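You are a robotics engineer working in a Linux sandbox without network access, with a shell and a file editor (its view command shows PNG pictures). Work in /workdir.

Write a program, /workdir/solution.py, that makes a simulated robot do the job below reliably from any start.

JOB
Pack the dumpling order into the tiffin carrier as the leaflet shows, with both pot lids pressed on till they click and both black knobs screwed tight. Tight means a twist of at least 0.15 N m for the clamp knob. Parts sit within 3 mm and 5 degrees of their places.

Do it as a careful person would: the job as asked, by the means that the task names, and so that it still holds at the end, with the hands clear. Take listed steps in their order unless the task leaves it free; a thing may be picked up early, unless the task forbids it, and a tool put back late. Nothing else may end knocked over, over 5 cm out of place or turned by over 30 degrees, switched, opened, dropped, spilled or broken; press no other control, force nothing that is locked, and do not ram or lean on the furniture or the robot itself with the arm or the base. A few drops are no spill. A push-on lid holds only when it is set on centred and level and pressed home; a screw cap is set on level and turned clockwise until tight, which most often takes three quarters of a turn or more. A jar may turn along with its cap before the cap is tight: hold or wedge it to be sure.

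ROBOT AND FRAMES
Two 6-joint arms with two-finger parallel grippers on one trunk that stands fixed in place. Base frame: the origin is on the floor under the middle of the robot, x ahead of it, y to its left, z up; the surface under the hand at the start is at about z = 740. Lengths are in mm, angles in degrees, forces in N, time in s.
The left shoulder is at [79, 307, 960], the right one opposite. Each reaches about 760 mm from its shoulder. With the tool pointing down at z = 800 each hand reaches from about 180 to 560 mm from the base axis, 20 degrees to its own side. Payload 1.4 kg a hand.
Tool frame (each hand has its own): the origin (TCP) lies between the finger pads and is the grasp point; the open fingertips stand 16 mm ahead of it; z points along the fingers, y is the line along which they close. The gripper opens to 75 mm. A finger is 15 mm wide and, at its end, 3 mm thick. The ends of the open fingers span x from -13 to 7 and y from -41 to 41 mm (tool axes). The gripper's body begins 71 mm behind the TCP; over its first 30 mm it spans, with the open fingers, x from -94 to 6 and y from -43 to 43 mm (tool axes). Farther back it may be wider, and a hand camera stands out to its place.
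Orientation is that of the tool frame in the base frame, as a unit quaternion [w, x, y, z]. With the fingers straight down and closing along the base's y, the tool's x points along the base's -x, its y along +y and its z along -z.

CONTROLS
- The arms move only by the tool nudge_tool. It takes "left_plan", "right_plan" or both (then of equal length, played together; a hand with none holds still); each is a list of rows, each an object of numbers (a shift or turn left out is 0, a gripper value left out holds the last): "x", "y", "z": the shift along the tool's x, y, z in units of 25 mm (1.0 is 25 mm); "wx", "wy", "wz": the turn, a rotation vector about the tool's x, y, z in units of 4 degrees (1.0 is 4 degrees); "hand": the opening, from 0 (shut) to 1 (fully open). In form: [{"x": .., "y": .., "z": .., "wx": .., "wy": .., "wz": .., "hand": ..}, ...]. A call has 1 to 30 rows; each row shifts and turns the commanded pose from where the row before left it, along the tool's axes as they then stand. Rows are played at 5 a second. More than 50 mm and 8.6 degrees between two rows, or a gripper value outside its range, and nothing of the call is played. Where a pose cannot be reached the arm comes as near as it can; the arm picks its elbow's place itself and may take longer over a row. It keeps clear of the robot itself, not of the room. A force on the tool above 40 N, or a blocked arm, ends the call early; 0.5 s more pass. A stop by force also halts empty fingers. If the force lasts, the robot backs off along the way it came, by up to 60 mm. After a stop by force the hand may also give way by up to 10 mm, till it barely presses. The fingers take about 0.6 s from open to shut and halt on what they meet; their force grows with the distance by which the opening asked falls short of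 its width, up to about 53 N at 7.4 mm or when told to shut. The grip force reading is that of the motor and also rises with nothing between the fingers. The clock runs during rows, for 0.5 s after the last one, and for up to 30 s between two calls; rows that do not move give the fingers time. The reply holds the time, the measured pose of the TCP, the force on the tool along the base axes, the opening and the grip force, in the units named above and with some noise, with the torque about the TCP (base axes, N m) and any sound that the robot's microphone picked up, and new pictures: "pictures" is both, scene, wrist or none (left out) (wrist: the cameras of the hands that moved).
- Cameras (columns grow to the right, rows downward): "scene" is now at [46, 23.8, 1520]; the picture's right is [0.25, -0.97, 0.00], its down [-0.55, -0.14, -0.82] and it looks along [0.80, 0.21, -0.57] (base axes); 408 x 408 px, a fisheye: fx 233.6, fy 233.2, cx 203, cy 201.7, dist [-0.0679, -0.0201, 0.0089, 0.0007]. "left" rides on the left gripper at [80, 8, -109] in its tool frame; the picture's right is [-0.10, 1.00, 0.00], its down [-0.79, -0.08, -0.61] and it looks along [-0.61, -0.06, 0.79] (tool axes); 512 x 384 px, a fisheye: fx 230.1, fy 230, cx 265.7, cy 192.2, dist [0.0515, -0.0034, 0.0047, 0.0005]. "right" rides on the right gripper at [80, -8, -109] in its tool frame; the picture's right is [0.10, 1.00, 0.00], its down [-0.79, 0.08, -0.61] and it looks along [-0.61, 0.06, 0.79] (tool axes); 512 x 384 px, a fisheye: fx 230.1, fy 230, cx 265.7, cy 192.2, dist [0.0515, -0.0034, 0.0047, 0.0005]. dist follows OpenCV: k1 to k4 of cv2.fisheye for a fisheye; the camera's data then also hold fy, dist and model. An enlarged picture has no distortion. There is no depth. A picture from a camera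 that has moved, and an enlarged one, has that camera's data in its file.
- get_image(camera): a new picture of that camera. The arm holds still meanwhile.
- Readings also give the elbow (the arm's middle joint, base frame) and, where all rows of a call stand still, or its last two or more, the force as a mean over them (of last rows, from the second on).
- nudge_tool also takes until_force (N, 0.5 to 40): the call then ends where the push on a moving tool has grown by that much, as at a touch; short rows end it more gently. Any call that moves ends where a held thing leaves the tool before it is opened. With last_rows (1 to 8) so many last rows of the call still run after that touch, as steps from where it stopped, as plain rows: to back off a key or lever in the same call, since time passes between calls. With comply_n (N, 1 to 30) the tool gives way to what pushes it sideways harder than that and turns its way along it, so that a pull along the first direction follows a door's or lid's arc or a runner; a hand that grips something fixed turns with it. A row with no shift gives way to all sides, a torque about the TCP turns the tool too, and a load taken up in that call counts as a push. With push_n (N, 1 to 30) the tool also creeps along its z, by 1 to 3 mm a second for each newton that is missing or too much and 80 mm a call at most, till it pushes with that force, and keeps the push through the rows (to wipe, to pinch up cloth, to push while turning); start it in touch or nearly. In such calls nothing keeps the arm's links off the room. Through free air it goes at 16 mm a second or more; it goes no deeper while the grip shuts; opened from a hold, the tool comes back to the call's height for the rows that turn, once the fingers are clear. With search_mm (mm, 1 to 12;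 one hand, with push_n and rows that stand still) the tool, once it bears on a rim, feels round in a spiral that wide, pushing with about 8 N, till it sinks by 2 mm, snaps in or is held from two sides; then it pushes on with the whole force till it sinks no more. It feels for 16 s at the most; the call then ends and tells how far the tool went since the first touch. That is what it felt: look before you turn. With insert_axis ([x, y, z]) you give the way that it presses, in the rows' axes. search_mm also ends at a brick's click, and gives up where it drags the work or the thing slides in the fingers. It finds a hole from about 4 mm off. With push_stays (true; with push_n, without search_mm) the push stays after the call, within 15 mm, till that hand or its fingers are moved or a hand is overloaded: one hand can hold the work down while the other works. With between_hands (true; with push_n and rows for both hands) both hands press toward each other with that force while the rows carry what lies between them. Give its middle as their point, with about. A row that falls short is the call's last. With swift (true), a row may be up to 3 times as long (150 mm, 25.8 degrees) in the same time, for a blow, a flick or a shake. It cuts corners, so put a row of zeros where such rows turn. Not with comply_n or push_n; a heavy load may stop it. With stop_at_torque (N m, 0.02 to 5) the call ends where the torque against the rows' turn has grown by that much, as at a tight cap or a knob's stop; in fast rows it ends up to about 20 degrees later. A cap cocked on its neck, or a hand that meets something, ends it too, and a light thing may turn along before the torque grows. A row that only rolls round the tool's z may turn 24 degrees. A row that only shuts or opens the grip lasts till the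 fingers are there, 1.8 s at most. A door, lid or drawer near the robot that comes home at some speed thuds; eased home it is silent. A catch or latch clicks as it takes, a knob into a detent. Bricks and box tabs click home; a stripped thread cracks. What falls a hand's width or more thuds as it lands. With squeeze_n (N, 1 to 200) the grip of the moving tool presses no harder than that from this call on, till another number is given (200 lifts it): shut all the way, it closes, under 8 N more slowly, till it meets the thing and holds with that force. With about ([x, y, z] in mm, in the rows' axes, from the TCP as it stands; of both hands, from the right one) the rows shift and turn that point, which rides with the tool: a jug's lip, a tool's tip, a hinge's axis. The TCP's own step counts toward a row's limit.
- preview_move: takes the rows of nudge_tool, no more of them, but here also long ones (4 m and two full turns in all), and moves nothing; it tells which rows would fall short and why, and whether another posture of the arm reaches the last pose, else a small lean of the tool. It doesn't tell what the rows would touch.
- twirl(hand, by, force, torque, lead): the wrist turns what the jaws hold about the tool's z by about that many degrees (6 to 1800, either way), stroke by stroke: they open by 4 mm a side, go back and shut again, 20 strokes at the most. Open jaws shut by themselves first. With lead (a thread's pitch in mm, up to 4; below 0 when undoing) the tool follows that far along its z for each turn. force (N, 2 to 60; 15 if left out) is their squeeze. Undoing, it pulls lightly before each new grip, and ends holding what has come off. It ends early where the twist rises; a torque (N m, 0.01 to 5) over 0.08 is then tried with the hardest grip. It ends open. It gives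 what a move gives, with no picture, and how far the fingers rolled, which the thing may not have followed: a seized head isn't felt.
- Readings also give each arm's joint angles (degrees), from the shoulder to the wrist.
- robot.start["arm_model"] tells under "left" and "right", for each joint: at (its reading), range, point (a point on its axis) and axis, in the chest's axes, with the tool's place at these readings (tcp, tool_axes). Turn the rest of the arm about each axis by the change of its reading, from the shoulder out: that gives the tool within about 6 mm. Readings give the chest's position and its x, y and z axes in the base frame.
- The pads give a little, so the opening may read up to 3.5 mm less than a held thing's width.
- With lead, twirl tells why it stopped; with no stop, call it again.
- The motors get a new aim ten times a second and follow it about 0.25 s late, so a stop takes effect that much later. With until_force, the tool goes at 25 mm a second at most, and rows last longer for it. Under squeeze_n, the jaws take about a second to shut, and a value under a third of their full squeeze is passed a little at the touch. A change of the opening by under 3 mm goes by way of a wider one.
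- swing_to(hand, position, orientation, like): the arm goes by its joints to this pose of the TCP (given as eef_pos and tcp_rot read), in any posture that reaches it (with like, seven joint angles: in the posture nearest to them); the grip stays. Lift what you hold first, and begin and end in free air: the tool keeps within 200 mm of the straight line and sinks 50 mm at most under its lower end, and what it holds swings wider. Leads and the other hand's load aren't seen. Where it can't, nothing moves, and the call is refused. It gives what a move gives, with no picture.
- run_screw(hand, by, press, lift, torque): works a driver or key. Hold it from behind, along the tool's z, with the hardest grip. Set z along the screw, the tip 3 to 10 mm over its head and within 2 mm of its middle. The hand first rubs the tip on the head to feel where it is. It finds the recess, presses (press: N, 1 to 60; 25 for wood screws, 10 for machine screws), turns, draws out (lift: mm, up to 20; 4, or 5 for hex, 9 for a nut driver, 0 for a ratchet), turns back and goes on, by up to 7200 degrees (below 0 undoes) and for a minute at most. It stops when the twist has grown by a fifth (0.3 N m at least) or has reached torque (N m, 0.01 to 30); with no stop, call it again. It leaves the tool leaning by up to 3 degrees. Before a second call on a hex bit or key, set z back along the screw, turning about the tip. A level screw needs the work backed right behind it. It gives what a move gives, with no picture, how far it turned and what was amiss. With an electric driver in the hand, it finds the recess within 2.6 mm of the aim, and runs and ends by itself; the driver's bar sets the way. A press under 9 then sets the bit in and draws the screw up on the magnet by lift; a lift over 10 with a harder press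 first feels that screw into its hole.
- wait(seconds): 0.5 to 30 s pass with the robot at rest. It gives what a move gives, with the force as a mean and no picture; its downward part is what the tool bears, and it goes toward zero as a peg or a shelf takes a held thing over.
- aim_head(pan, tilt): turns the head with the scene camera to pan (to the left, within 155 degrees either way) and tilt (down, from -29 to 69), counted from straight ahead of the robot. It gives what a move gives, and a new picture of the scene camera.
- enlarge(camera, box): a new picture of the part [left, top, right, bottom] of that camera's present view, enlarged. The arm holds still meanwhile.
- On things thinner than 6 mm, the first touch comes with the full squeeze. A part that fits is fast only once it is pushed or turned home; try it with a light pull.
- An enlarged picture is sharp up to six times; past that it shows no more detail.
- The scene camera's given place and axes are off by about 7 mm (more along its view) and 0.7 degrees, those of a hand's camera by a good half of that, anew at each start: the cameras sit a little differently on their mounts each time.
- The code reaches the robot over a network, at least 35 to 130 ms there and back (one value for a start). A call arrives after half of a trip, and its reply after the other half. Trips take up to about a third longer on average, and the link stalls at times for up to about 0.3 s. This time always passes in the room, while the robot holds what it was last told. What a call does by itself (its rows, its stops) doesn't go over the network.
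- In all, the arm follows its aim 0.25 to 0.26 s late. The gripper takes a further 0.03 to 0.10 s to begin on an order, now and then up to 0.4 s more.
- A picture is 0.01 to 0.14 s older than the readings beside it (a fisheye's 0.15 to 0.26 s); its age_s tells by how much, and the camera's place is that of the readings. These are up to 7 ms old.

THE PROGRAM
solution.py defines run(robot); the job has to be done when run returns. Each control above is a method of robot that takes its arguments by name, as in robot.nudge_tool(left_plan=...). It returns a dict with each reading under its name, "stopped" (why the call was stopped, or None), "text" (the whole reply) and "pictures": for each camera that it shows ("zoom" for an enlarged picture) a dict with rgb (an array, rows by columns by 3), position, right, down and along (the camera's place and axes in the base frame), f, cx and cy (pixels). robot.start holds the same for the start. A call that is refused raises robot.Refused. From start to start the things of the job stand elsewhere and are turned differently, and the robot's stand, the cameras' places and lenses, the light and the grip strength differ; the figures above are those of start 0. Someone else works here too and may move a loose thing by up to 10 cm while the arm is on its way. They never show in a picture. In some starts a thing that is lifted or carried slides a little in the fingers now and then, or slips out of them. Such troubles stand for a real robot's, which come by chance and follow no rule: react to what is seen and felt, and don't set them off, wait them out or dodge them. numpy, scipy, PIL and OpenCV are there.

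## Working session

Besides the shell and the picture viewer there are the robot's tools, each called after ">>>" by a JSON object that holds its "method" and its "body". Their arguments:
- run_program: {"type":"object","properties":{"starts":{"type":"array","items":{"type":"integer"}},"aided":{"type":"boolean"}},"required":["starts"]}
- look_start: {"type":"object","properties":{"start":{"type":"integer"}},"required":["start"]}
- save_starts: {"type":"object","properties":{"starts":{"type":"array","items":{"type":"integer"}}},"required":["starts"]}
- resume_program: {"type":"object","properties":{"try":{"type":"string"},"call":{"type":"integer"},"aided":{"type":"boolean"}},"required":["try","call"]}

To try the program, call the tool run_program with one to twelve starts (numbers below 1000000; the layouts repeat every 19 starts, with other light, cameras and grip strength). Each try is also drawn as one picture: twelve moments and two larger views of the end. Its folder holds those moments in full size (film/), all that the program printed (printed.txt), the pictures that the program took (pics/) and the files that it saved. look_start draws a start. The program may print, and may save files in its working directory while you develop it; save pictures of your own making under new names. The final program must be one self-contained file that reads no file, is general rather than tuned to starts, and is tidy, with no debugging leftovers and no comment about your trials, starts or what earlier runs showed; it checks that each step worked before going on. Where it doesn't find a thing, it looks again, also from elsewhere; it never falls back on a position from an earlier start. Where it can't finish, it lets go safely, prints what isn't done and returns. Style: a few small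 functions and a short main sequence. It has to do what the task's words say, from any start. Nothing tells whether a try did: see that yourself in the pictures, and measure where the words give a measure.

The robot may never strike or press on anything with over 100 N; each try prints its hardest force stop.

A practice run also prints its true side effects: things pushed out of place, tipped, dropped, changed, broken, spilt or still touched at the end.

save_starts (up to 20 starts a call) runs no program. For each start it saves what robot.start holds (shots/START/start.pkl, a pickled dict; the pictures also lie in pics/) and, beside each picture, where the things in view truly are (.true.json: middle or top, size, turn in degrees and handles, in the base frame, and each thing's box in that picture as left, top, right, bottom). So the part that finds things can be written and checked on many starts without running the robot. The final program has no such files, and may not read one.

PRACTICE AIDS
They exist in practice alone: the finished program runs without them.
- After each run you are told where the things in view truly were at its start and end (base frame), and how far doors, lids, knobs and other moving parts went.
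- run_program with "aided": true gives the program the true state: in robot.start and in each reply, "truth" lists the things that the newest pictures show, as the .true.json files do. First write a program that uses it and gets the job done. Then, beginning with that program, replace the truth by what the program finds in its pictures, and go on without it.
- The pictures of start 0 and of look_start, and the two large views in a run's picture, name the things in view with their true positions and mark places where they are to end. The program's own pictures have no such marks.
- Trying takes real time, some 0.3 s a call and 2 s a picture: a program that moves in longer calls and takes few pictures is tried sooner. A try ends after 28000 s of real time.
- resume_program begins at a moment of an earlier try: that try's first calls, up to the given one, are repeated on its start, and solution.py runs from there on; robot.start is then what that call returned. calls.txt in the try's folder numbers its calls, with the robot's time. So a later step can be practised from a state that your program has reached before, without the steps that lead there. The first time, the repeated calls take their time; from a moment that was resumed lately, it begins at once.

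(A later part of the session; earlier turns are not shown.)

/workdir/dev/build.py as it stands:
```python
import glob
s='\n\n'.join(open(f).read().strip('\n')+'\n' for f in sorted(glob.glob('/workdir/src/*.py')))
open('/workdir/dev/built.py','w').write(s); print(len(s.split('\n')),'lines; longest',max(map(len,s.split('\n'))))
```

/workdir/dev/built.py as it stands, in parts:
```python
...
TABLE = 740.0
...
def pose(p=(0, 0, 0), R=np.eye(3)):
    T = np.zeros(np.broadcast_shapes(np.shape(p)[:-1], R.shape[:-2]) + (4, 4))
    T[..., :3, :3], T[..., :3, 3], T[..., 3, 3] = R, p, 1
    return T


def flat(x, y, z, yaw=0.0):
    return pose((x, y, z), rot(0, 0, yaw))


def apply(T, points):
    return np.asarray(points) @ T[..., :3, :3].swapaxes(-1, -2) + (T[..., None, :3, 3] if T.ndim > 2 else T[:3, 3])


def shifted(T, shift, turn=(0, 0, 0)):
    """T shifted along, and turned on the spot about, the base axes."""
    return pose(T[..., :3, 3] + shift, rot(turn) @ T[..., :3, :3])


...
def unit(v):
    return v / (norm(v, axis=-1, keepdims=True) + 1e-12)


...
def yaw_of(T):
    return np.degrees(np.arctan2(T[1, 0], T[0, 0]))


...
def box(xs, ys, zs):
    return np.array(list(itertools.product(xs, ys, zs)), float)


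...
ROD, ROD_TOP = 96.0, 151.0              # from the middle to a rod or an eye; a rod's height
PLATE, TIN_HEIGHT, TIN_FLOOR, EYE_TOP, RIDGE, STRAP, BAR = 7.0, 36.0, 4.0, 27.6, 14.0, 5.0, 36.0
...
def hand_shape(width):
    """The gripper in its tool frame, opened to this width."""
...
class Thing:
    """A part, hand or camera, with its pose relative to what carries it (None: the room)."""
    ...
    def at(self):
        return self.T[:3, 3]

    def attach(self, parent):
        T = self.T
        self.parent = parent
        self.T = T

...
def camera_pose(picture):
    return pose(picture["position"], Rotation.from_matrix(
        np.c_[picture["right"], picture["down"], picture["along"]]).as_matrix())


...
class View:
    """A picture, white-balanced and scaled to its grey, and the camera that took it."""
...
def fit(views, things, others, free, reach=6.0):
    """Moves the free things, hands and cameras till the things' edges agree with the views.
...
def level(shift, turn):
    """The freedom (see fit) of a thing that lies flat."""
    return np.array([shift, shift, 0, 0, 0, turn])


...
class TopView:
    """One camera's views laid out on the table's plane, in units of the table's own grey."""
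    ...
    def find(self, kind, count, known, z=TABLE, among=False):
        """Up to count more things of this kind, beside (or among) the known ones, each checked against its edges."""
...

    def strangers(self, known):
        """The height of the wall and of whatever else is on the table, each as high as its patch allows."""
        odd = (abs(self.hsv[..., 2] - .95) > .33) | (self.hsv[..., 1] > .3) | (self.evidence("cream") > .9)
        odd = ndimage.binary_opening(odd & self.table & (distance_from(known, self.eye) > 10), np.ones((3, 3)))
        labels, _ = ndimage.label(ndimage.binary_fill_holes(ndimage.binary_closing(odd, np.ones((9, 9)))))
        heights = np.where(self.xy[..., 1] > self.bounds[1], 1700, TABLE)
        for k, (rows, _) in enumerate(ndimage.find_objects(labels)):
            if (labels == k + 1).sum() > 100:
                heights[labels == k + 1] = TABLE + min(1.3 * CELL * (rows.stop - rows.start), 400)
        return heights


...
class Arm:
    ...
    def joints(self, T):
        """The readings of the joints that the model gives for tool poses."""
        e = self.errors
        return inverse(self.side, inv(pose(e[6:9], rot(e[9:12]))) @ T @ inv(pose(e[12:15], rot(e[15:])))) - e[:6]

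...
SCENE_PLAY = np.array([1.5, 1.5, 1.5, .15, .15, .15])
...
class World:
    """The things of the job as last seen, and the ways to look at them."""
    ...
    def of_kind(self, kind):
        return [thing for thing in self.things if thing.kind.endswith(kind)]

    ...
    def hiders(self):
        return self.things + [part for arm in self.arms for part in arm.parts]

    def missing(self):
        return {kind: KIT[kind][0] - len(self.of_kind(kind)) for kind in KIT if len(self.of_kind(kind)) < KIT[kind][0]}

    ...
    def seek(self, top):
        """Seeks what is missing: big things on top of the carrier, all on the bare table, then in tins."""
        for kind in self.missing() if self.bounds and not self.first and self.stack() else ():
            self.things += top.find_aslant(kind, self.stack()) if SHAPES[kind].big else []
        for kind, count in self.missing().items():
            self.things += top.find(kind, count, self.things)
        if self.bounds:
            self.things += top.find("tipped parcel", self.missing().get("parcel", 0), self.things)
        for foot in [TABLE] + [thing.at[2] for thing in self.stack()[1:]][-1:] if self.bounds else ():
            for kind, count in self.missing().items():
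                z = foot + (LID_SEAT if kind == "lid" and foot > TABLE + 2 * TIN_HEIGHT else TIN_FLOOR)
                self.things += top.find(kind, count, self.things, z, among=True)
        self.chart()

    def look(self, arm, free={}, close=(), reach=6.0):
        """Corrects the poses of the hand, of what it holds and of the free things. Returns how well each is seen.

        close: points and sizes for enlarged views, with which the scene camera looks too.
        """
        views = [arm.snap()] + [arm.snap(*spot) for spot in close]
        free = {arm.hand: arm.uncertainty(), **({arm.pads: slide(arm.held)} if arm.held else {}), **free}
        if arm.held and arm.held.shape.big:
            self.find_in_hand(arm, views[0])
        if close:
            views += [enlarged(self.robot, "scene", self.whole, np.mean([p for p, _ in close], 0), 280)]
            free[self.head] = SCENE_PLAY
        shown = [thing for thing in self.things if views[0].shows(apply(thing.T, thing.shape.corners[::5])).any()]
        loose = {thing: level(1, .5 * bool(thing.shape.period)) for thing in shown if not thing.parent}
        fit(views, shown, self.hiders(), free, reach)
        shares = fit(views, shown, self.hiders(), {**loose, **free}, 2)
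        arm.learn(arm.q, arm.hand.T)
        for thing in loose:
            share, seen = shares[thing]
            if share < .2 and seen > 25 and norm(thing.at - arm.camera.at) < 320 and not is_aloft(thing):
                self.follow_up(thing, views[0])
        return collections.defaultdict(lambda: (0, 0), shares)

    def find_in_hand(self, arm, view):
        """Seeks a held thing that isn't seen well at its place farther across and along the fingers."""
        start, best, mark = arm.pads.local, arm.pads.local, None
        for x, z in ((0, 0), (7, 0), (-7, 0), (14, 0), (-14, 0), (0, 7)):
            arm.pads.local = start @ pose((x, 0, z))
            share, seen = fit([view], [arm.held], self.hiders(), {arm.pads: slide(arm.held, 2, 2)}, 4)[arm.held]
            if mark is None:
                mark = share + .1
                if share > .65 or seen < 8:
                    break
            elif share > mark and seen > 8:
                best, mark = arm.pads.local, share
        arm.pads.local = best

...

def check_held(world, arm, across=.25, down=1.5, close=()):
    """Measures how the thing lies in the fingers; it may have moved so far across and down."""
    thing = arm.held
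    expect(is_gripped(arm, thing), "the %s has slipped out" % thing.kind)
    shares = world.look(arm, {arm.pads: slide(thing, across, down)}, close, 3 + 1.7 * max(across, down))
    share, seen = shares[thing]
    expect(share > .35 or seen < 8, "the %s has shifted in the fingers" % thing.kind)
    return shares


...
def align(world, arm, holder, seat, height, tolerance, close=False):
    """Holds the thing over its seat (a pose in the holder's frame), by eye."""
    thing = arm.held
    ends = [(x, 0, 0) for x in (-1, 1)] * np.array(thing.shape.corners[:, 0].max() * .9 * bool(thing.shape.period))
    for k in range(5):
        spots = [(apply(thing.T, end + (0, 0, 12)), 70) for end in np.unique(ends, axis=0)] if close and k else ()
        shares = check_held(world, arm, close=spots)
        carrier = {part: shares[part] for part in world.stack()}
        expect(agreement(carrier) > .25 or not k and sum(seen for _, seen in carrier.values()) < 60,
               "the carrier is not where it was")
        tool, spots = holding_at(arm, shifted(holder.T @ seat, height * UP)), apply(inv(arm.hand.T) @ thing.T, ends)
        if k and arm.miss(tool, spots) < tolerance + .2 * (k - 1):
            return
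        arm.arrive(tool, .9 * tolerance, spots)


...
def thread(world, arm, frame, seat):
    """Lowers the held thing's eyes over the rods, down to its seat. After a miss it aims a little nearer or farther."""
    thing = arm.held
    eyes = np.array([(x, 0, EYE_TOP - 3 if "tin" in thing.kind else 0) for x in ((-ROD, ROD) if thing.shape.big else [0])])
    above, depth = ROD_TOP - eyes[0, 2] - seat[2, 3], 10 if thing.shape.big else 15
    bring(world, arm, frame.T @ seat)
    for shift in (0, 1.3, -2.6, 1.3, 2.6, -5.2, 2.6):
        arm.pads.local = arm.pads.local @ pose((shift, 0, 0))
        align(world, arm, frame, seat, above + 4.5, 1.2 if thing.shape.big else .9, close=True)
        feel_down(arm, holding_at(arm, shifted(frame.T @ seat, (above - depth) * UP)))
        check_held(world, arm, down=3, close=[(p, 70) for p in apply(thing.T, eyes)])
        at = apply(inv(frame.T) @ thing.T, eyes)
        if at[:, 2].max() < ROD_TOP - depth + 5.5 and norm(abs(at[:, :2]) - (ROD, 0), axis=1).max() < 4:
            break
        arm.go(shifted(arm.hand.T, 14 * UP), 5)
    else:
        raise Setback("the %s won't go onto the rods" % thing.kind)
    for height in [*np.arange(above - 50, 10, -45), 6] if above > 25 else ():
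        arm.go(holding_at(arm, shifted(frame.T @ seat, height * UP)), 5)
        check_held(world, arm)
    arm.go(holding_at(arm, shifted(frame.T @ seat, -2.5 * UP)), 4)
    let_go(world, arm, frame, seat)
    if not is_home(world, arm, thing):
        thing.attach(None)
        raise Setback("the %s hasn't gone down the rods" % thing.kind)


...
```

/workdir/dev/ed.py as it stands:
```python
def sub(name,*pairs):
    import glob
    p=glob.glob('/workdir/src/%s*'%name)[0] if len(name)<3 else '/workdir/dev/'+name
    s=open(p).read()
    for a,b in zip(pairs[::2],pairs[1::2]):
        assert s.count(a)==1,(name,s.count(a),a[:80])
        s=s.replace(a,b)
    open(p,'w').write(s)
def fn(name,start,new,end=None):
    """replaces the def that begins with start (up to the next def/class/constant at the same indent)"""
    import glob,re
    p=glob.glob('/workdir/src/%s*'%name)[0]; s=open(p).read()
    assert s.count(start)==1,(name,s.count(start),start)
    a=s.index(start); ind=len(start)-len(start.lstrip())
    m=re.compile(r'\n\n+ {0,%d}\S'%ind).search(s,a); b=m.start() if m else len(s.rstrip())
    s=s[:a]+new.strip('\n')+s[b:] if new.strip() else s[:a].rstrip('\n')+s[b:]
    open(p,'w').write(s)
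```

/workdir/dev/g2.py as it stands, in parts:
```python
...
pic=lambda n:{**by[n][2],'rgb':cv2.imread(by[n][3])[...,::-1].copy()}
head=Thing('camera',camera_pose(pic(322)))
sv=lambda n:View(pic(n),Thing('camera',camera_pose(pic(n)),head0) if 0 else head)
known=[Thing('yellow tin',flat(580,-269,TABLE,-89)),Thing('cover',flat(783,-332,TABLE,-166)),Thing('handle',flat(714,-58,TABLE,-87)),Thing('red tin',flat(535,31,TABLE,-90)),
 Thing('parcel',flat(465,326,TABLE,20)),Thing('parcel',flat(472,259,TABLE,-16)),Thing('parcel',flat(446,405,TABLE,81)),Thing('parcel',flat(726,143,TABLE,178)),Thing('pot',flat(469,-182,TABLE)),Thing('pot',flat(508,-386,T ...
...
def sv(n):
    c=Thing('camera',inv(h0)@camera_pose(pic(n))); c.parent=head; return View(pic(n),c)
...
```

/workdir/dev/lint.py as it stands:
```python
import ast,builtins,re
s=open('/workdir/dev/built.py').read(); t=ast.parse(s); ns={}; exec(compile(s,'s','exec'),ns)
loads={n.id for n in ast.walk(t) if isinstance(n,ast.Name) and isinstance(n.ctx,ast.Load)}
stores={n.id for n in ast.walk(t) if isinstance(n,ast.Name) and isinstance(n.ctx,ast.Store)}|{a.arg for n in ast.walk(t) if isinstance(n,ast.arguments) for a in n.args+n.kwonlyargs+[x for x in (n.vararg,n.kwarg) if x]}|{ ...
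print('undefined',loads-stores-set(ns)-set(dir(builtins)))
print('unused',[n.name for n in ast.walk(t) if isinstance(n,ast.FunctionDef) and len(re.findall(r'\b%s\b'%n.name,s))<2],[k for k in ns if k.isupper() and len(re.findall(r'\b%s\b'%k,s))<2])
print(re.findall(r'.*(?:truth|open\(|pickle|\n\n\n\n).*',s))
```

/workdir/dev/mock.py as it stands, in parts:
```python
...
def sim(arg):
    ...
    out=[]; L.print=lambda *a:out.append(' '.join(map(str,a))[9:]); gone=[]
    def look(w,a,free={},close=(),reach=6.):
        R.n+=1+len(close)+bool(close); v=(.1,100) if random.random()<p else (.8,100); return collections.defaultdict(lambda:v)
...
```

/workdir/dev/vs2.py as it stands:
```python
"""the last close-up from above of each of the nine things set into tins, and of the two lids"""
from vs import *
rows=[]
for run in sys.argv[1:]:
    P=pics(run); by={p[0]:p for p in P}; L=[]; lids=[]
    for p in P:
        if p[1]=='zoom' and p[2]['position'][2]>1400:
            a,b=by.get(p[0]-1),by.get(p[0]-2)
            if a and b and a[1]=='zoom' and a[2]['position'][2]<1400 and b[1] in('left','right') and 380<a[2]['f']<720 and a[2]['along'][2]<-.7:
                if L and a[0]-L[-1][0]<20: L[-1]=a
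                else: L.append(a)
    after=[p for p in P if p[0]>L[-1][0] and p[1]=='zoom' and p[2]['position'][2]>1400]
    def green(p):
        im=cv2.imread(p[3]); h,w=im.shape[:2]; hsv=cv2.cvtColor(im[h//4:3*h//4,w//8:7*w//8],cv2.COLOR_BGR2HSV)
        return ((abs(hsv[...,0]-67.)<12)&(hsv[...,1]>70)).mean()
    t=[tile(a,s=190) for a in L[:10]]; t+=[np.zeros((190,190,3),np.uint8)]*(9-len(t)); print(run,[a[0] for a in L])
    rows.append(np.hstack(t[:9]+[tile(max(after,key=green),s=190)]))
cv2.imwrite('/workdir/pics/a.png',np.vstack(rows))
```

View /workdir/pics/a.png

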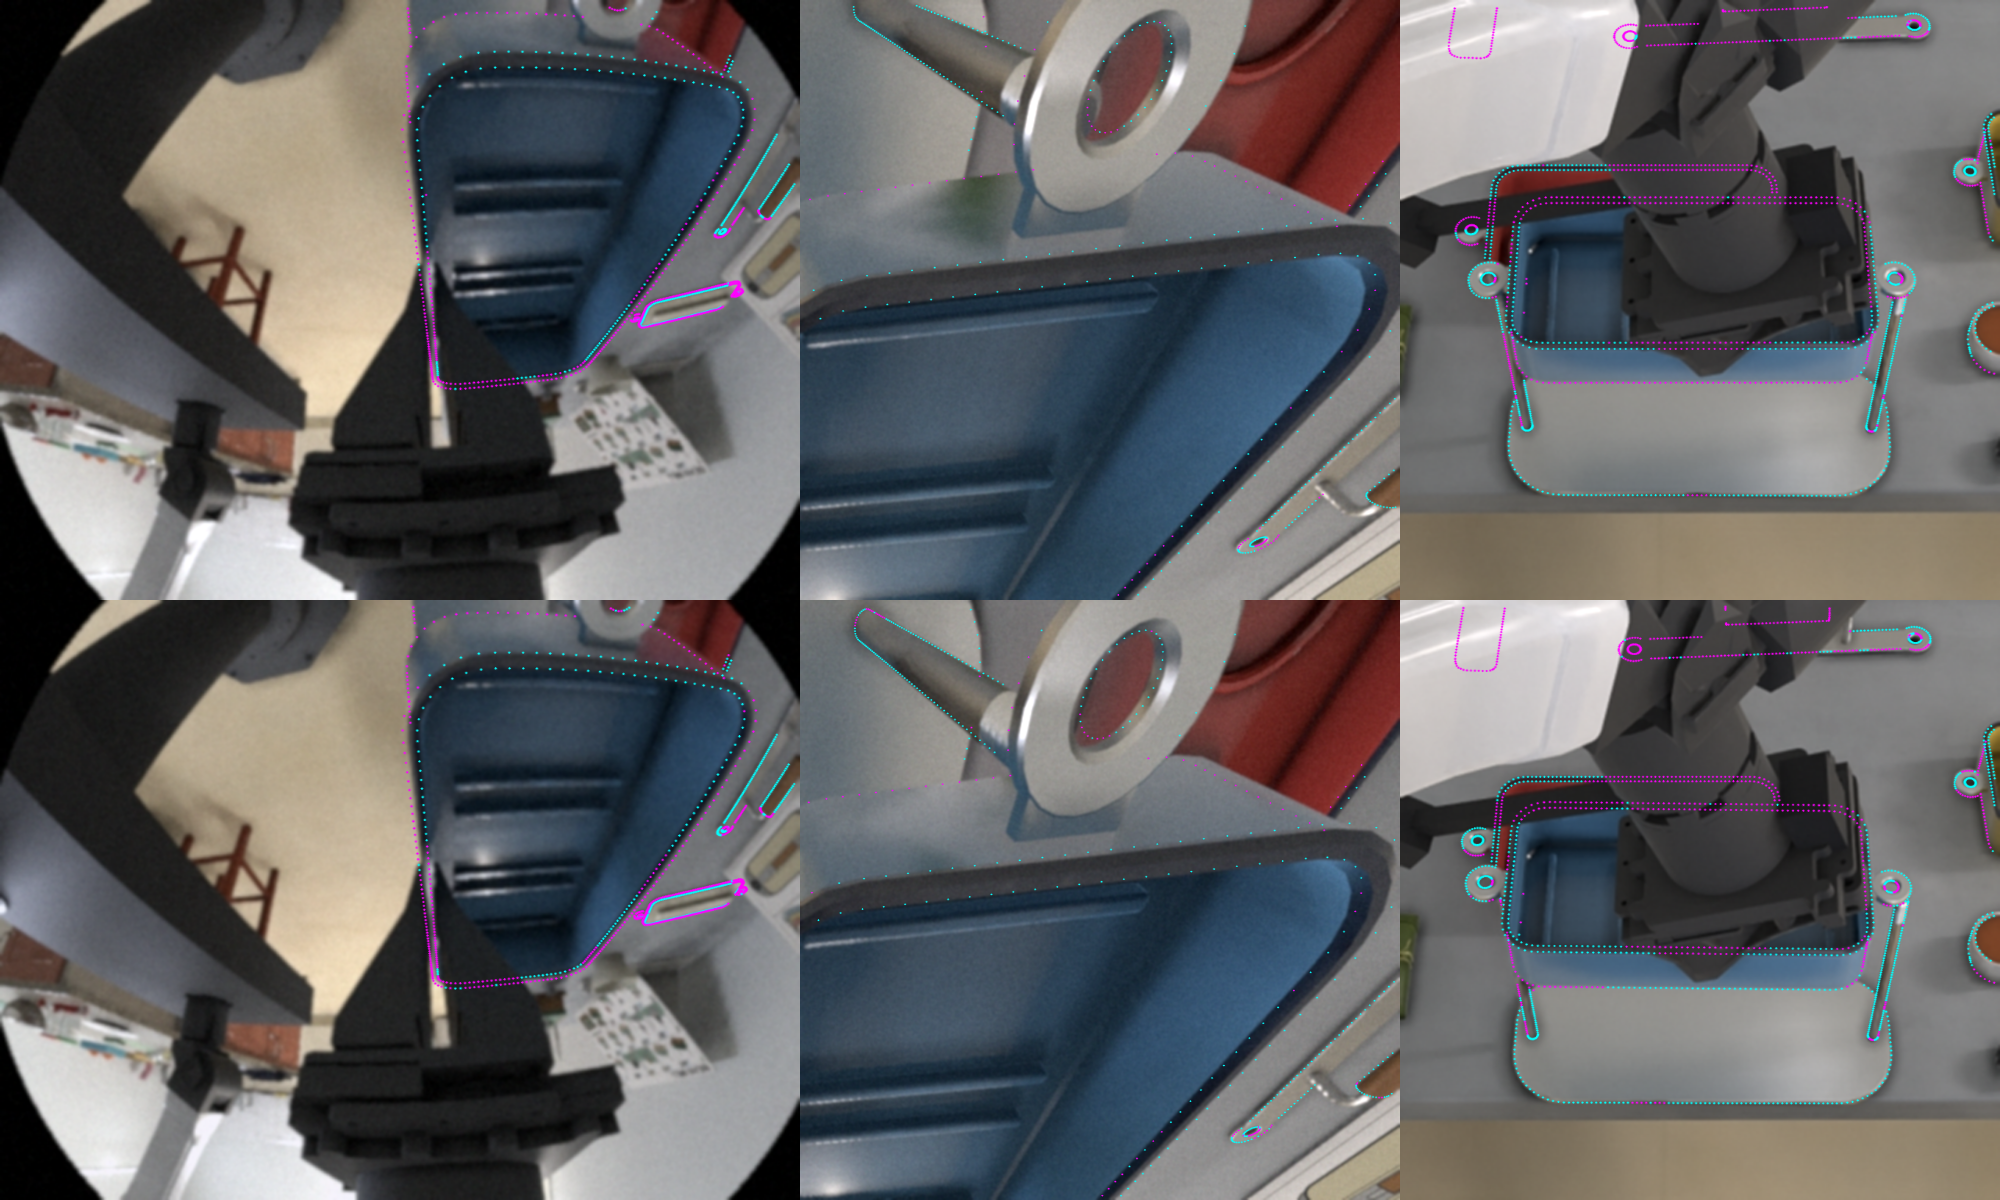

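```bash
cd /workdir/dev; export OMP_NUM_THREADS=1 OPENBLAS_NUM_THREADS=1; cat > g4.py <<'E'
from g2 import *
hT,fT=pickle.load(open('g2.pkl','rb')); head.T=hT; fr=Thing('frame',fT)
def wv(ns):
    c0=camera_pose(pic(ns[0])); cam=Thing('camera',c0); out=[]
    for n in ns:
        c=Thing('camera',inv(c0)@camera_pose(pic(n))); c.parent=cam; out.append(View(pic(n),c))
    return cam,out
cam,V=wv((245,246,247)); S=sv(248)
tin=Thing('blue tin',fT@flat(0,0,ROD_TOP-EYE_TOP+7))
for reach in (20,12,6,3): s=fit(V,[tin],[tin],{tin:np.array([9,9,9,5,5,5.])},reach)[tin]
print(s); tin.attach(cam); th=known+[fr,tin]; d=fT@flat(0,0,ROD_TOP-EYE_TOP+7); cam.T=shifted(cam.T,d[:3,3]-tin.at)
for reach in (14,8,4): sh=fit(V+[S],th,th,{cam:np.array([6,6,6,3,3,3.])},reach)
eyes=lambda:apply(inv(fr.T)@tin.T,np.array([(-96,0,24.6),(96,0,24.6)])).round(1).tolist()
print(eyes(),sh[fr],sh[tin]); cT=cam.T.copy(); K=[t.T.copy() for t in known]
hand=Thing('hand',cT@inv(pose((80,8,-109),np.array([[-.1,1,0],[-.79,-.08,-.61],[-.61,-.06,.79]]).T))); hand.shape=hand_shape(3); hand.attach(cam); hand.margin=1.5
def reset():
    cam.T,head.T,fr.T=cT,hT,fT
    for t,T in zip(known,K): t.T=T
def look():
    free={cam:np.array([2.5,2.5,2.5,.6,.6,.6]),head:SCENE_PLAY}; loose={t:level(1,.5) for t in [fr]+known[:4]}; sho=[fr,tin]+known[:4]
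    fit(V+[S],sho,th+[hand],free,5.5); return fit(V+[S],sho,th+[hand],{**loose,**free},2)
if __name__=='__main__':
  ax=fT[:3,0]
  for name,df,dc in (('none',0,0),('frame',-4.3,0),('frame',-6,0),('hand',0,4.3),('hand',0,7),('both',-4.3,-4.3)):
    reset(); fr.T=shifted(fT,ax*df); cam.T=shifted(cT,ax*dc)
    for k in range(3): sh=look(); print(name,df,dc,eyes(),np.round(sh[fr],2),np.round(sh[tin],2))
E
time python3 g4.py
```

```text
(np.float64(0.42805821079864725), 681)
[[-100.2, -2.2, 158.4], [91.7, -0.8, 157.5]] (np.float64(0.8497795539164762), 436) (np.float64(0.43061135548956786), 1264)
none 0 0 [[-100.4, -1.8, 157.4], [91.6, -0.9, 157.0]] [  0.86 437.  ] [  0.55 845.  ]
none 0 0 [[-100.4, -1.6, 156.6], [91.6, -0.8, 156.4]] [  0.86 436.  ] [  0.55 848.  ]
none 0 0 [[-100.4, -1.6, 156.2], [91.6, -0.8, 156.1]] [  0.86 433.  ] [  0.55 848.  ]
frame -4.3 0 [[-94.5, -2.8, 160.3], [97.4, -1.5, 159.3]] [  0.46 408.  ] [  0.56 850.  ]
frame -4.3 0 [[-94.3, -2.1, 158.3], [97.7, -0.7, 157.7]] [  0.48 407.  ] [  0.56 849.  ]
frame -4.3 0 [[-94.3, -2.0, 158.2], [97.7, -1.1, 157.8]] [  0.47 389.  ] [  0.56 849.  ]
frame -6 0 [[-94.5, -2.5, 159.0], [97.5, -1.3, 158.4]] [  0.46 389.  ] [  0.56 846.  ]
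frame -6 0 [[-94.4, -2.2, 158.1], [97.6, -1.0, 157.7]] [  0.46 390.  ] [  0.56 849.  ]
frame -6 0 [[-94.3, -1.9, 157.4], [97.7, -0.9, 157.2]] [  0.47 388.  ] [  0.56 849.  ]
hand 0 4.3 [[-100.4, -1.8, 157.4], [91.6, -0.9, 157.0]] [  0.86 436.  ] [  0.55 845.  ]
hand 0 4.3 [[-100.4, -1.6, 156.6], [91.6, -0.8, 156.4]] [  0.86 436.  ] [  0.55 848.  ]
hand 0 4.3 [[-100.4, -1.6, 156.2], [91.6, -0.8, 156.1]] [  0.86 433.  ] [  0.55 848.  ]
hand 0 7 [[-94.2, -2.4, 157.2], [97.7, 0.6, 156.2]] [  0.79 384.  ] [  0.41 822.  ]
hand 0 7 [[-94.2, -2.2, 156.6], [97.7, 0.7, 155.8]] [  0.79 383.  ] [  0.41 825.  ]
hand 0 7 [[-94.2, -2.2, 156.3], [97.7, 0.8, 155.6]] [  0.79 382.  ] [  0.41 825.  ]
both -4.3 -4.3 [[-100.3, -1.3, 156.4], [91.7, -0.8, 156.3]] [  0.86 433.  ] [  0.55 847.  ]
both -4.3 -4.3 [[-100.4, -1.7, 156.5], [91.6, -0.9, 156.5]] [  0.86 435.  ] [  0.55 848.  ]
both -4.3 -4.3 [[-100.4, -1.7, 156.2], [91.6, -0.9, 156.2]] [  0.86 432.  ] [  0.55 848.  ]
real	0m6.988s
user	0m6.793s
sys	0m0.085s
```

```bash
cd /workdir; cp -r src src_bak13; cd dev; export OMP_NUM_THREADS=1 OPENBLAS_NUM_THREADS=1; python3 - <<'E'
from ed import *
sub('f','''    def look(self, arm, free={}, close=(), reach=6.0):''','''    def look(self, arm, free={}, close=(), reach=6.0, wary=False):''',
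'''with which the scene camera looks too.
''','''with which the scene camera looks too. wary: see reconsider.
''',
'''        fit(views, shown, self.hiders(), free, reach)
        shares =''','''        fit(views, shown, self.hiders(), free, reach)
        if wary:
            self.reconsider(arm, views, free)
        shares =''',
'''        for thing in loose:
            share, seen = shares[thing]
''','''        for thing in (thing for thing in loose if thing.kind != "frame" or not arm.held):
            share, seen = shares[thing]
''',
'''    def find_in_hand(self, arm, view):''','''    def reconsider(self, arm, views, free):
        """One side of a rod is easily taken for the other: tries the hand, and a bare frame, a rod's width off."""
        stack = self.stack()
        free, rated = {stack[0]: level(1.5, .5), **free}, []
        start = {node: node.local for node in free}
        shifts = [sign * 5.8 * axis for axis in stack[0].T[:3, :2].T for sign in (-1, 1)]
        for moved, shift in [(arm.hand, 0), *itertools.product([arm.hand] + stack[:len(stack) == 1], shifts)]:
            for node in free:
                node.local = start[node]
            moved.T = shifted(moved.T, shift)
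            found = sum(share * seen for share, seen in fit(views, stack + [arm.held], self.hiders(), free, 3).values())
            rated.append((found, {node: node.local for node in free}) if rated else (1.1 * found, start))
        for node, local in max(rated, key=lambda pair: pair[0])[1].items():
            node.local = local

    def find_in_hand(self, arm, view):''',
'''        if self.bounds:
            self.things += top.find("tipped parcel"''','''        for tin in self.of_kind("blue tin") if self.bounds and "frame" in self.missing() else ():
            self.things += top.find_under(tin)
        if self.bounds:
            self.things += top.find("tipped parcel"''')
sub('d','''    def strangers(self, known):''','''    def find_under(self, tin):
        """The frame, if the tin has come to stand on it; the tin is then raised onto its plate."""
        raised = Thing(tin.kind, shifted(tin.T, (self.eye - tin.at) * (TABLE + PLATE - tin.at[2]) / (self.eye - tin.at)[2]))
        best, mark = None, .5
        for x, y, yaw in box((0, -6, 6), (0, -10, 10), (0, -6, 6)):
            frame = Thing("frame", flat(*apply(raised.T, (x, y, 0))[:2], TABLE, yaw_of(tin.T) + yaw))
            share, seen = fit(self.views, [frame], [frame, raised], {frame: level(6, 4)}, 7)[frame]
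            if share > mark and seen > 40:
                best, mark = frame, share
        if best:
            tin.T = raised.T
        return [best] if best else []

    def strangers(self, known):''')
sub('h','''def check_held(world, arm, across=.25, down=1.5, close=()):''','''def check_held(world, arm, across=.25, down=1.5, close=(), wary=False):''',
'''close, 3 + 1.7 * max(across, down))''','''close, 3 + 1.7 * max(across, down), wary)''',
'''        shares = check_held(world, arm, close=spots)''','''        shares = check_held(world, arm, close=spots, wary=close and k == 1)''',
'''close=[(p, 70) for p in apply(thing.T, eyes)])''','''close=[(p, 70) for p in apply(thing.T, eyes)], wary=True)''')
sub('mock.py','close=(),reach=6.):','close=(),reach=6.,wary=False):')
E
python3 build.py; python3 lint.py; cat > g5.py <<'E'
from g4 import *
import types,time
w=types.SimpleNamespace(stack=lambda:[fr],hiders=lambda:th+[hand]); arm=types.SimpleNamespace(hand=cam,held=tin)
ax=fT[:3,0]; ay=fT[:3,1]
for name,df,dc in (('none',0*ax,0*ax),('frame',-5*ax,0*ax),('frame',5*ax,0*ax),('hand',0*ax,7*ax),('hand',0*ax,-7*ax),('frame y',6*ay,0*ax),('hand y',0*ax,7*ay),('hand y',0*ax,-7*ay)):
    reset(); fr.T=shifted(fT,df); cam.T=shifted(cT,dc); look(); sh=look(); a=(eyes(),round(sh[fr][0],2),round(sh[tin][0],2)); t0=time.time()
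    World.reconsider(w,arm,V+[S],{cam:np.array([2.5,2.5,2.5,.6,.6,.6]),head:SCENE_PLAY}); dt=time.time()-t0; sh=look()
    print(name,a,'->',eyes(),round(sh[fr][0],2),round(sh[tin][0],2),'%.1fs'%dt)
reset(); v=[sv(n) for n in range(322,332)]; top=TopView(v,(378,600))
b=top.find('blue tin',1,known); print([(t.at.round(1),yaw_of(t.T)) for t in b]); t0=time.time()
f=top.find_under(b[0]); print([(t.at.round(1),yaw_of(t.T),fit(v,[t],[t]+b,{},3)[t]) for t in f],b[0].at.round(1),time.time()-t0)
print('neg',top.find_under(known[0]),top.find_under(known[3]))
E
python3 g5.py
```

```text
2126 lines; longest 131
undefined set()
unused [] []
[]
(np.float64(0.42805821079864725), 681)
[[-100.2, -2.2, 158.4], [91.7, -0.8, 157.5]] (np.float64(0.8497795539164762), 436) (np.float64(0.43061135548956786), 1264)
none ([[-100.4, -1.6, 156.6], [91.6, -0.8, 156.4]], np.float64(0.86), np.float64(0.55)) -> [[-100.4, -1.6, 156.2], [91.6, -0.8, 156.1]] 0.86 0.55 0.9s
frame ([[-94.3, -2.1, 158.1], [97.7, -1.0, 157.7]], np.float64(0.46), np.float64(0.56)) -> [[-100.3, -1.6, 156.8], [91.7, -0.8, 156.6]] 0.85 0.55 1.1s
frame ([[-102.2, -6.8, 162.0], [89.8, -1.8, 161.1]], np.float64(0.58), np.float64(0.54)) -> [[-100.3, -1.5, 156.8], [91.7, -0.7, 156.5]] 0.85 0.55 1.5s
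hand ([[-94.2, -2.2, 156.6], [97.7, 0.7, 155.8]], np.float64(0.79), np.float64(0.41)) -> [[-100.3, -1.5, 156.2], [91.7, -0.8, 156.1]] 0.86 0.55 1.0s
hand ([[-102.2, 8.4, 141.0], [89.7, 5.8, 144.0]], np.float64(0.63), np.float64(0.5)) -> [[-102.2, 8.3, 140.2], [89.7, 5.9, 143.2]] 0.64 0.5 1.7s
frame y ([[-102.2, -6.1, 158.7], [89.7, -8.1, 158.2]], np.float64(0.56), np.float64(0.57)) -> [[-100.3, -1.6, 156.8], [91.7, -0.9, 156.5]] 0.85 0.54 1.1s
hand y ([[-100.4, -1.6, 156.6], [91.6, -0.8, 156.5]], np.float64(0.86), np.float64(0.55)) -> [[-100.3, -1.5, 156.2], [91.6, -0.8, 156.2]] 0.86 0.55 1.1s
hand y ([[-100.4, -1.6, 156.6], [91.6, -0.8, 156.4]], np.float64(0.86), np.float64(0.55)) -> [[-100.4, -1.6, 156.2], [91.6, -0.8, 156.2]] 0.86 0.55 0.9s
[(array([430.8,  70. , 740. ]), np.float64(87.32022638198542))]
[(array([421.6,  68.4, 740. ]), np.float64(83.64453661037795), (np.float64(0.8189049412142022), 523))] [427.1  69.3 747. ] 1.5396473407745361
neg [] []
```

```bash
cd /workdir/dev; export OMP_NUM_THREADS=1 OPENBLAS_NUM_THREADS=1; python3 - <<'E'
from ed import *
fn('f','    def reconsider','''
    def reconsider(self, arm, views, free):
        """One side of a rod is easily taken for the other, and depth is hard to see: tries other starts for the fit."""
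        stack = self.stack()
        free, rated = {stack[0]: level(1.5, .5), **free}, []
        start, across = {node: node.local for node in free}, list(5.8 * stack[0].T[:3, :2].T)
        moves = [(arm.hand, shift) for shift in across + [14 * unit(self.head.at - arm.held.at)]]
        moves += [(stack[0], shift) for shift in across if len(stack) == 1]
        for (moved, shift), sign in [(moves[0], 0), *itertools.product(moves, (-1, 1))]:
            for node in free:
                node.local = start[node]
            moved.T = shifted(moved.T, sign * shift)
            found = sum(share * seen for share, seen in fit(views, stack + [arm.held], self.hiders(), free, 3).values())
            rated.append((found, {node: node.local for node in free}) if sign else (1.1 * found, start))
        for node, local in max(rated, key=lambda pair: pair[0])[1].items():
            node.local = local
''')
sub('g5.py','w=types.SimpleNamespace(','w=types.SimpleNamespace(head=head,')
E
python3 build.py; python3 lint.py; python3 g5.py | cut -c1-200;  python3 vs2.py 050_start145 050_start147 050_start148; cp ../pics/a.png ../pics/b.png; python3 vs.py 050_start145 050_start147 050_start148; cp ../pics/a.png ../pics/c.png
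```

```text
2127 lines; longest 131
undefined set()
unused [] []
[]
(np.float64(0.42805821079864725), 681)
[[-100.2, -2.2, 158.4], [91.7, -0.8, 157.5]] (np.float64(0.8497795539164762), 436) (np.float64(0.43061135548956786), 1264)
none ([[-100.4, -1.6, 156.6], [91.6, -0.8, 156.4]], np.float64(0.86), np.float64(0.55)) -> [[-100.4, -1.6, 156.2], [91.6, -0.8, 156.1]] 0.86 0.55 1.2s
frame ([[-94.3, -2.1, 158.1], [97.7, -1.0, 157.7]], np.float64(0.46), np.float64(0.56)) -> [[-100.3, -1.6, 156.8], [91.7, -0.8, 156.6]] 0.85 0.55 1.6s
frame ([[-102.2, -6.8, 162.0], [89.8, -1.8, 161.1]], np.float64(0.58), np.float64(0.54)) -> [[-100.3, -1.5, 156.8], [91.7, -0.7, 156.5]] 0.85 0.55 1.7s
hand ([[-94.2, -2.2, 156.6], [97.7, 0.7, 155.8]], np.float64(0.79), np.float64(0.41)) -> [[-100.2, -1.2, 155.4], [91.8, -0.5, 155.4]] 0.86 0.55 1.4s
hand ([[-102.2, 8.4, 141.0], [89.7, 5.8, 144.0]], np.float64(0.63), np.float64(0.5)) -> [[-102.2, 8.3, 140.2], [89.7, 5.9, 143.2]] 0.64 0.5 1.7s
frame y ([[-102.2, -6.1, 158.7], [89.7, -8.1, 158.2]], np.float64(0.56), np.float64(0.57)) -> [[-100.3, -1.6, 156.8], [91.7, -0.9, 156.5]] 0.85 0.54 1.5s
hand y ([[-100.4, -1.6, 156.6], [91.6, -0.8, 156.5]], np.float64(0.86), np.float64(0.55)) -> [[-100.3, -1.5, 156.2], [91.6, -0.8, 156.2]] 0.86 0.55 1.2s
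hand y ([[-100.4, -1.6, 156.6], [91.6, -0.8, 156.4]], np.float64(0.86), np.float64(0.55)) -> [[-100.4, -1.6, 156.2], [91.6, -0.8, 156.2]] 0.86 0.55 1.2s
[(array([430.8,  70. , 740. ]), np.float64(87.32022638198542))]
[(array([421.6,  68.4, 740. ]), np.float64(83.64453661037795), (np.float64(0.8189049412142022), 523))] [427.1  69.3 747. ] 1.4919447898864746
neg [] []
050_start145 [269, 305, 336, 408, 437, 507, 568, 592, 618]
050_start147 [247, 314, 346, 418, 444, 473, 538, 561, 584]
050_start148 [266, 293, 345, 430, 458, 554, 620, 652, 681]
050_start145 []
050_start147 []
050_start148 [681]
```

View /workdir/pics/b.png

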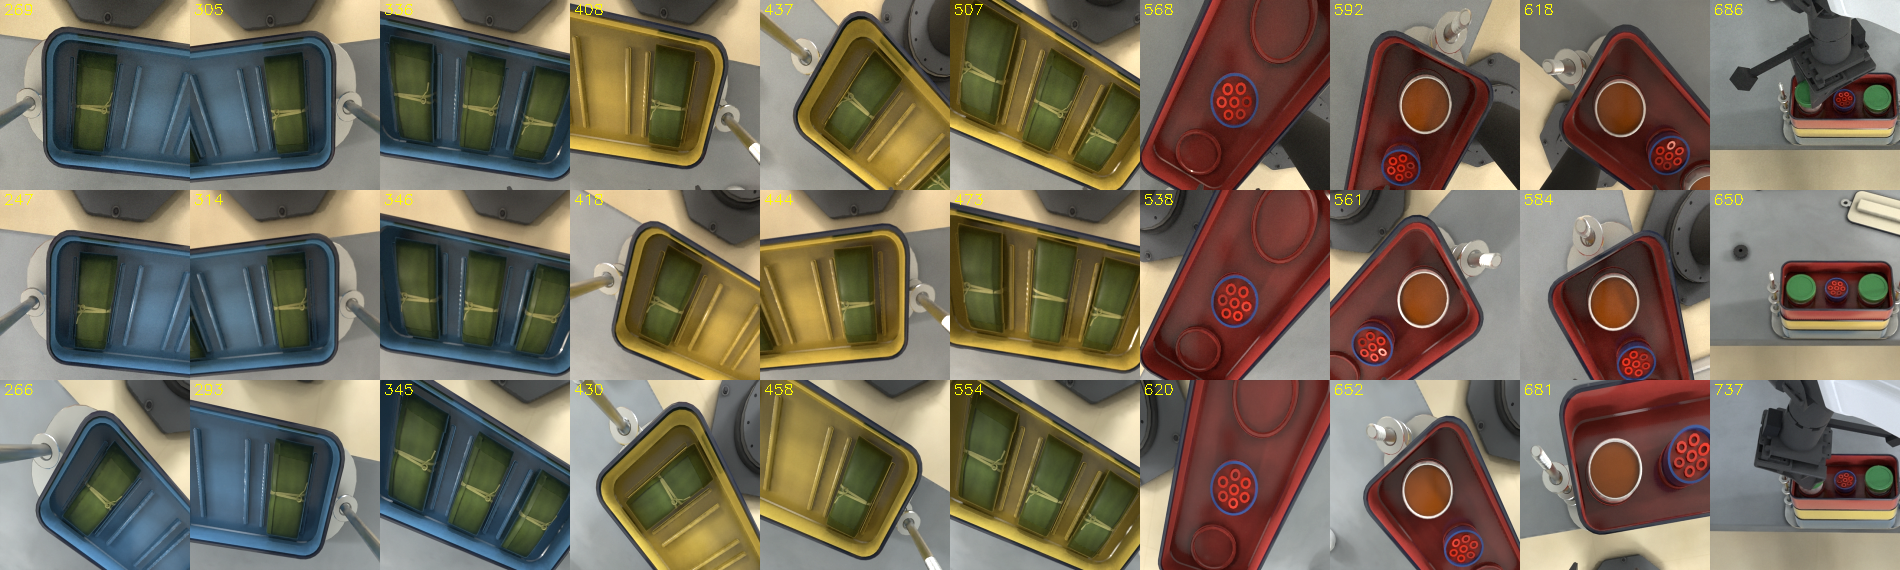

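View /workdir/pics/c.png

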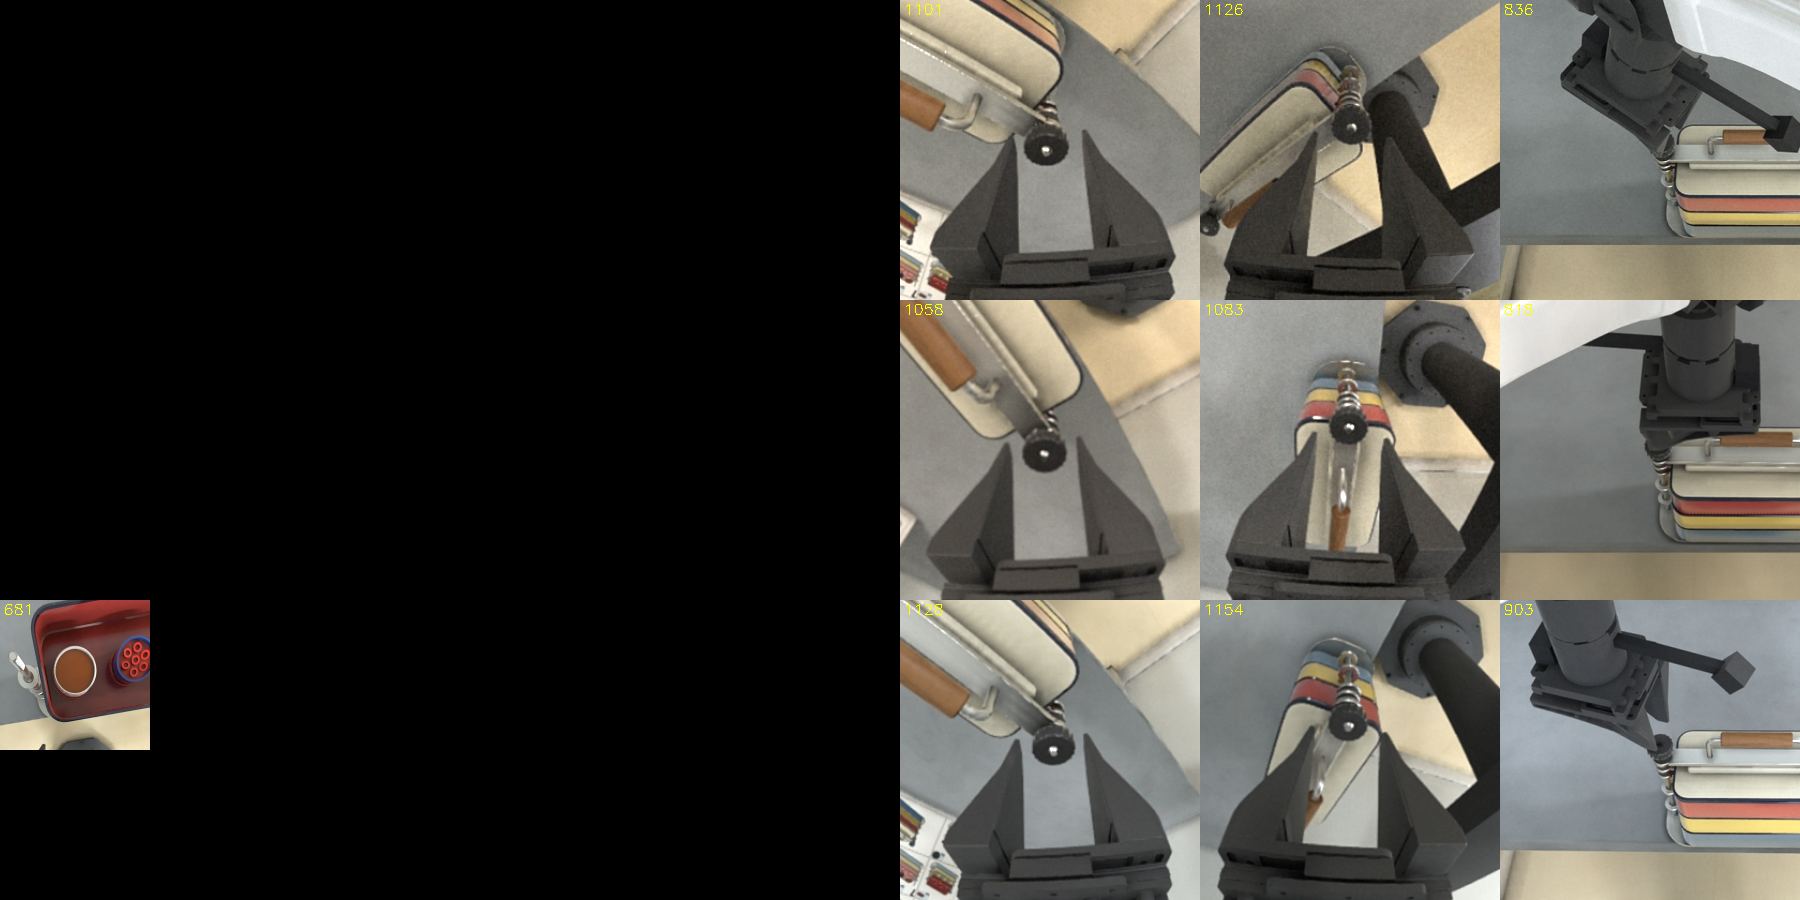

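```bash
cd /workdir/dev; export OMP_NUM_THREADS=1 OPENBLAS_NUM_THREADS=1; python3 - <<'E'
from ed import *
fn('f','    def reconsider','''
    def reconsider(self, arm, views, free):
        """One side of a rod is easily taken for the other: tries the hand, and a bare frame, a rod's width off."""
        stack = self.stack()
        free, rated = {stack[0]: level(1.5, .5), **free}, []
        start = {node: node.local for node in free}
        shifts = [sign * 5.8 * axis for axis in stack[0].T[:3, :2].T for sign in (-1, 1)]
        for moved, shift in [(arm.hand, 0), *itertools.product([arm.hand] + stack[:len(stack) == 1], shifts)]:
            for node in free:
                node.local = start[node]
            moved.T = shifted(moved.T, shift)
            found = sum(share * seen for share, seen in fit(views, stack + [arm.held], self.hiders(), free, 3).values())
            rated.append((found, {node: node.local for node in free}) if rated else (1.1 * found, start))
        for node, local in max(rated, key=lambda pair: pair[0])[1].items():
            node.local = local
''')
E
python3 build.py; python3 lint.py; cat > g6.py <<'E'
import g4,types,time
from load import *
import load as L
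st=pickle.load(open('/workdir/shots/0/start.pkl','rb'))
class R:
    start=st
    def aim_head(s,**k): return {'pictures':{'scene':g4.pic(322)}}
    def get_image(s,camera): s.q=[246,247]; return {'pictures':{camera:g4.pic(245)}}
    def enlarge(s,camera,box): return {'pictures':{'zoom':g4.pic(248 if camera=='scene' else s.q.pop(0))}}
for df,dc in ((0,0),(-5,0),(0,7)):
    g4.reset(); w=World(R()); w.head.T=g4.hT; arm=w.arms[0]; w.bounds=(378,600)
    ax=g4.fT[:3,0]; fr=Thing('frame',shifted(g4.fT,df*ax)); tin=Thing('blue tin',shifted(g4.tin.T,dc*ax))
    w.things=[Thing(t.kind,t.T) for t in g4.known]+[fr,tin]
    arm.hand.T=shifted(g4.cT,dc*ax)@inv(arm.camera.local); arm.q=arm.joints(arm.hand.T); arm.width=3; arm.squeeze=40; arm.hand.shape=hand_shape(3); arm.doubt=arm.doubt*.05; arm.rest=(np.zeros(6),arm.hand.at.copy())
    tin.attach(arm.pads); arm.held=tin
    # a zoom's own camera axes
    def View2(p,cam,V=View): return V(p,cam)
    for wary in (False,True,False):
        t0=time.time(); sh=check_held(w,arm,close=[(p,70) for p in apply(tin.T,np.array([(-96,0,24),(96,0,24.)]))],wary=wary)
        print(df,dc,wary,apply(inv(fr.T)@tin.T,np.array([(-96,0,24.6),(96,0,24.6)])).round(1).tolist(),np.round(sh[fr],2),np.round(sh[tin],2),'%.1fs'%(time.time()-t0))
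E
python3 g6.py; cp built.py ../solution.py; cp built.py pure_v5.py
```

```text
2126 lines; longest 131
undefined set()
unused [] []
[]
(np.float64(0.42805821079864725), 681)
[[-100.2, -2.2, 158.4], [91.7, -0.8, 157.5]] (np.float64(0.8497795539164762), 436) (np.float64(0.43061135548956786), 1264)
0 0 False [[-100.3, -1.7, 157.3], [91.7, -0.9, 157.3]] [  0.85 440.  ] [  0.56 839.  ] 0.4s
0 0 True [[-100.1, -1.0, 155.7], [91.9, -0.5, 156.6]] [  0.85 441.  ] [  0.57 842.  ] 1.6s
0 0 False [[-100.0, -0.9, 155.1], [92.0, -0.3, 156.1]] [  0.85 440.  ] [  0.57 845.  ] 0.5s
-5 0 False [[-94.3, -2.3, 159.0], [97.7, -1.3, 158.5]] [  0.45 405.  ] [  0.56 839.  ] 0.4s
-5 0 True [[-100.0, -0.9, 155.8], [92.0, -0.4, 156.8]] [  0.85 443.  ] [  0.57 847.  ] 2.0s
-5 0 False [[-100.0, -0.8, 155.2], [92.0, -0.3, 156.3]] [  0.85 442.  ] [  0.57 843.  ] 0.5s
0 7 False [[-94.5, -2.1, 157.8], [97.5, -0.9, 158.0]] [  0.79 382.  ] [  0.42 819.  ] 0.6s
0 7 True [[-100.3, -1.5, 156.6], [91.7, -1.1, 156.7]] [  0.86 435.  ] [  0.56 833.  ] 2.0s
0 7 False [[-100.2, -1.3, 155.9], [91.8, -0.8, 156.4]] [  0.85 437.  ] [  0.57 844.  ] 0.5s
```

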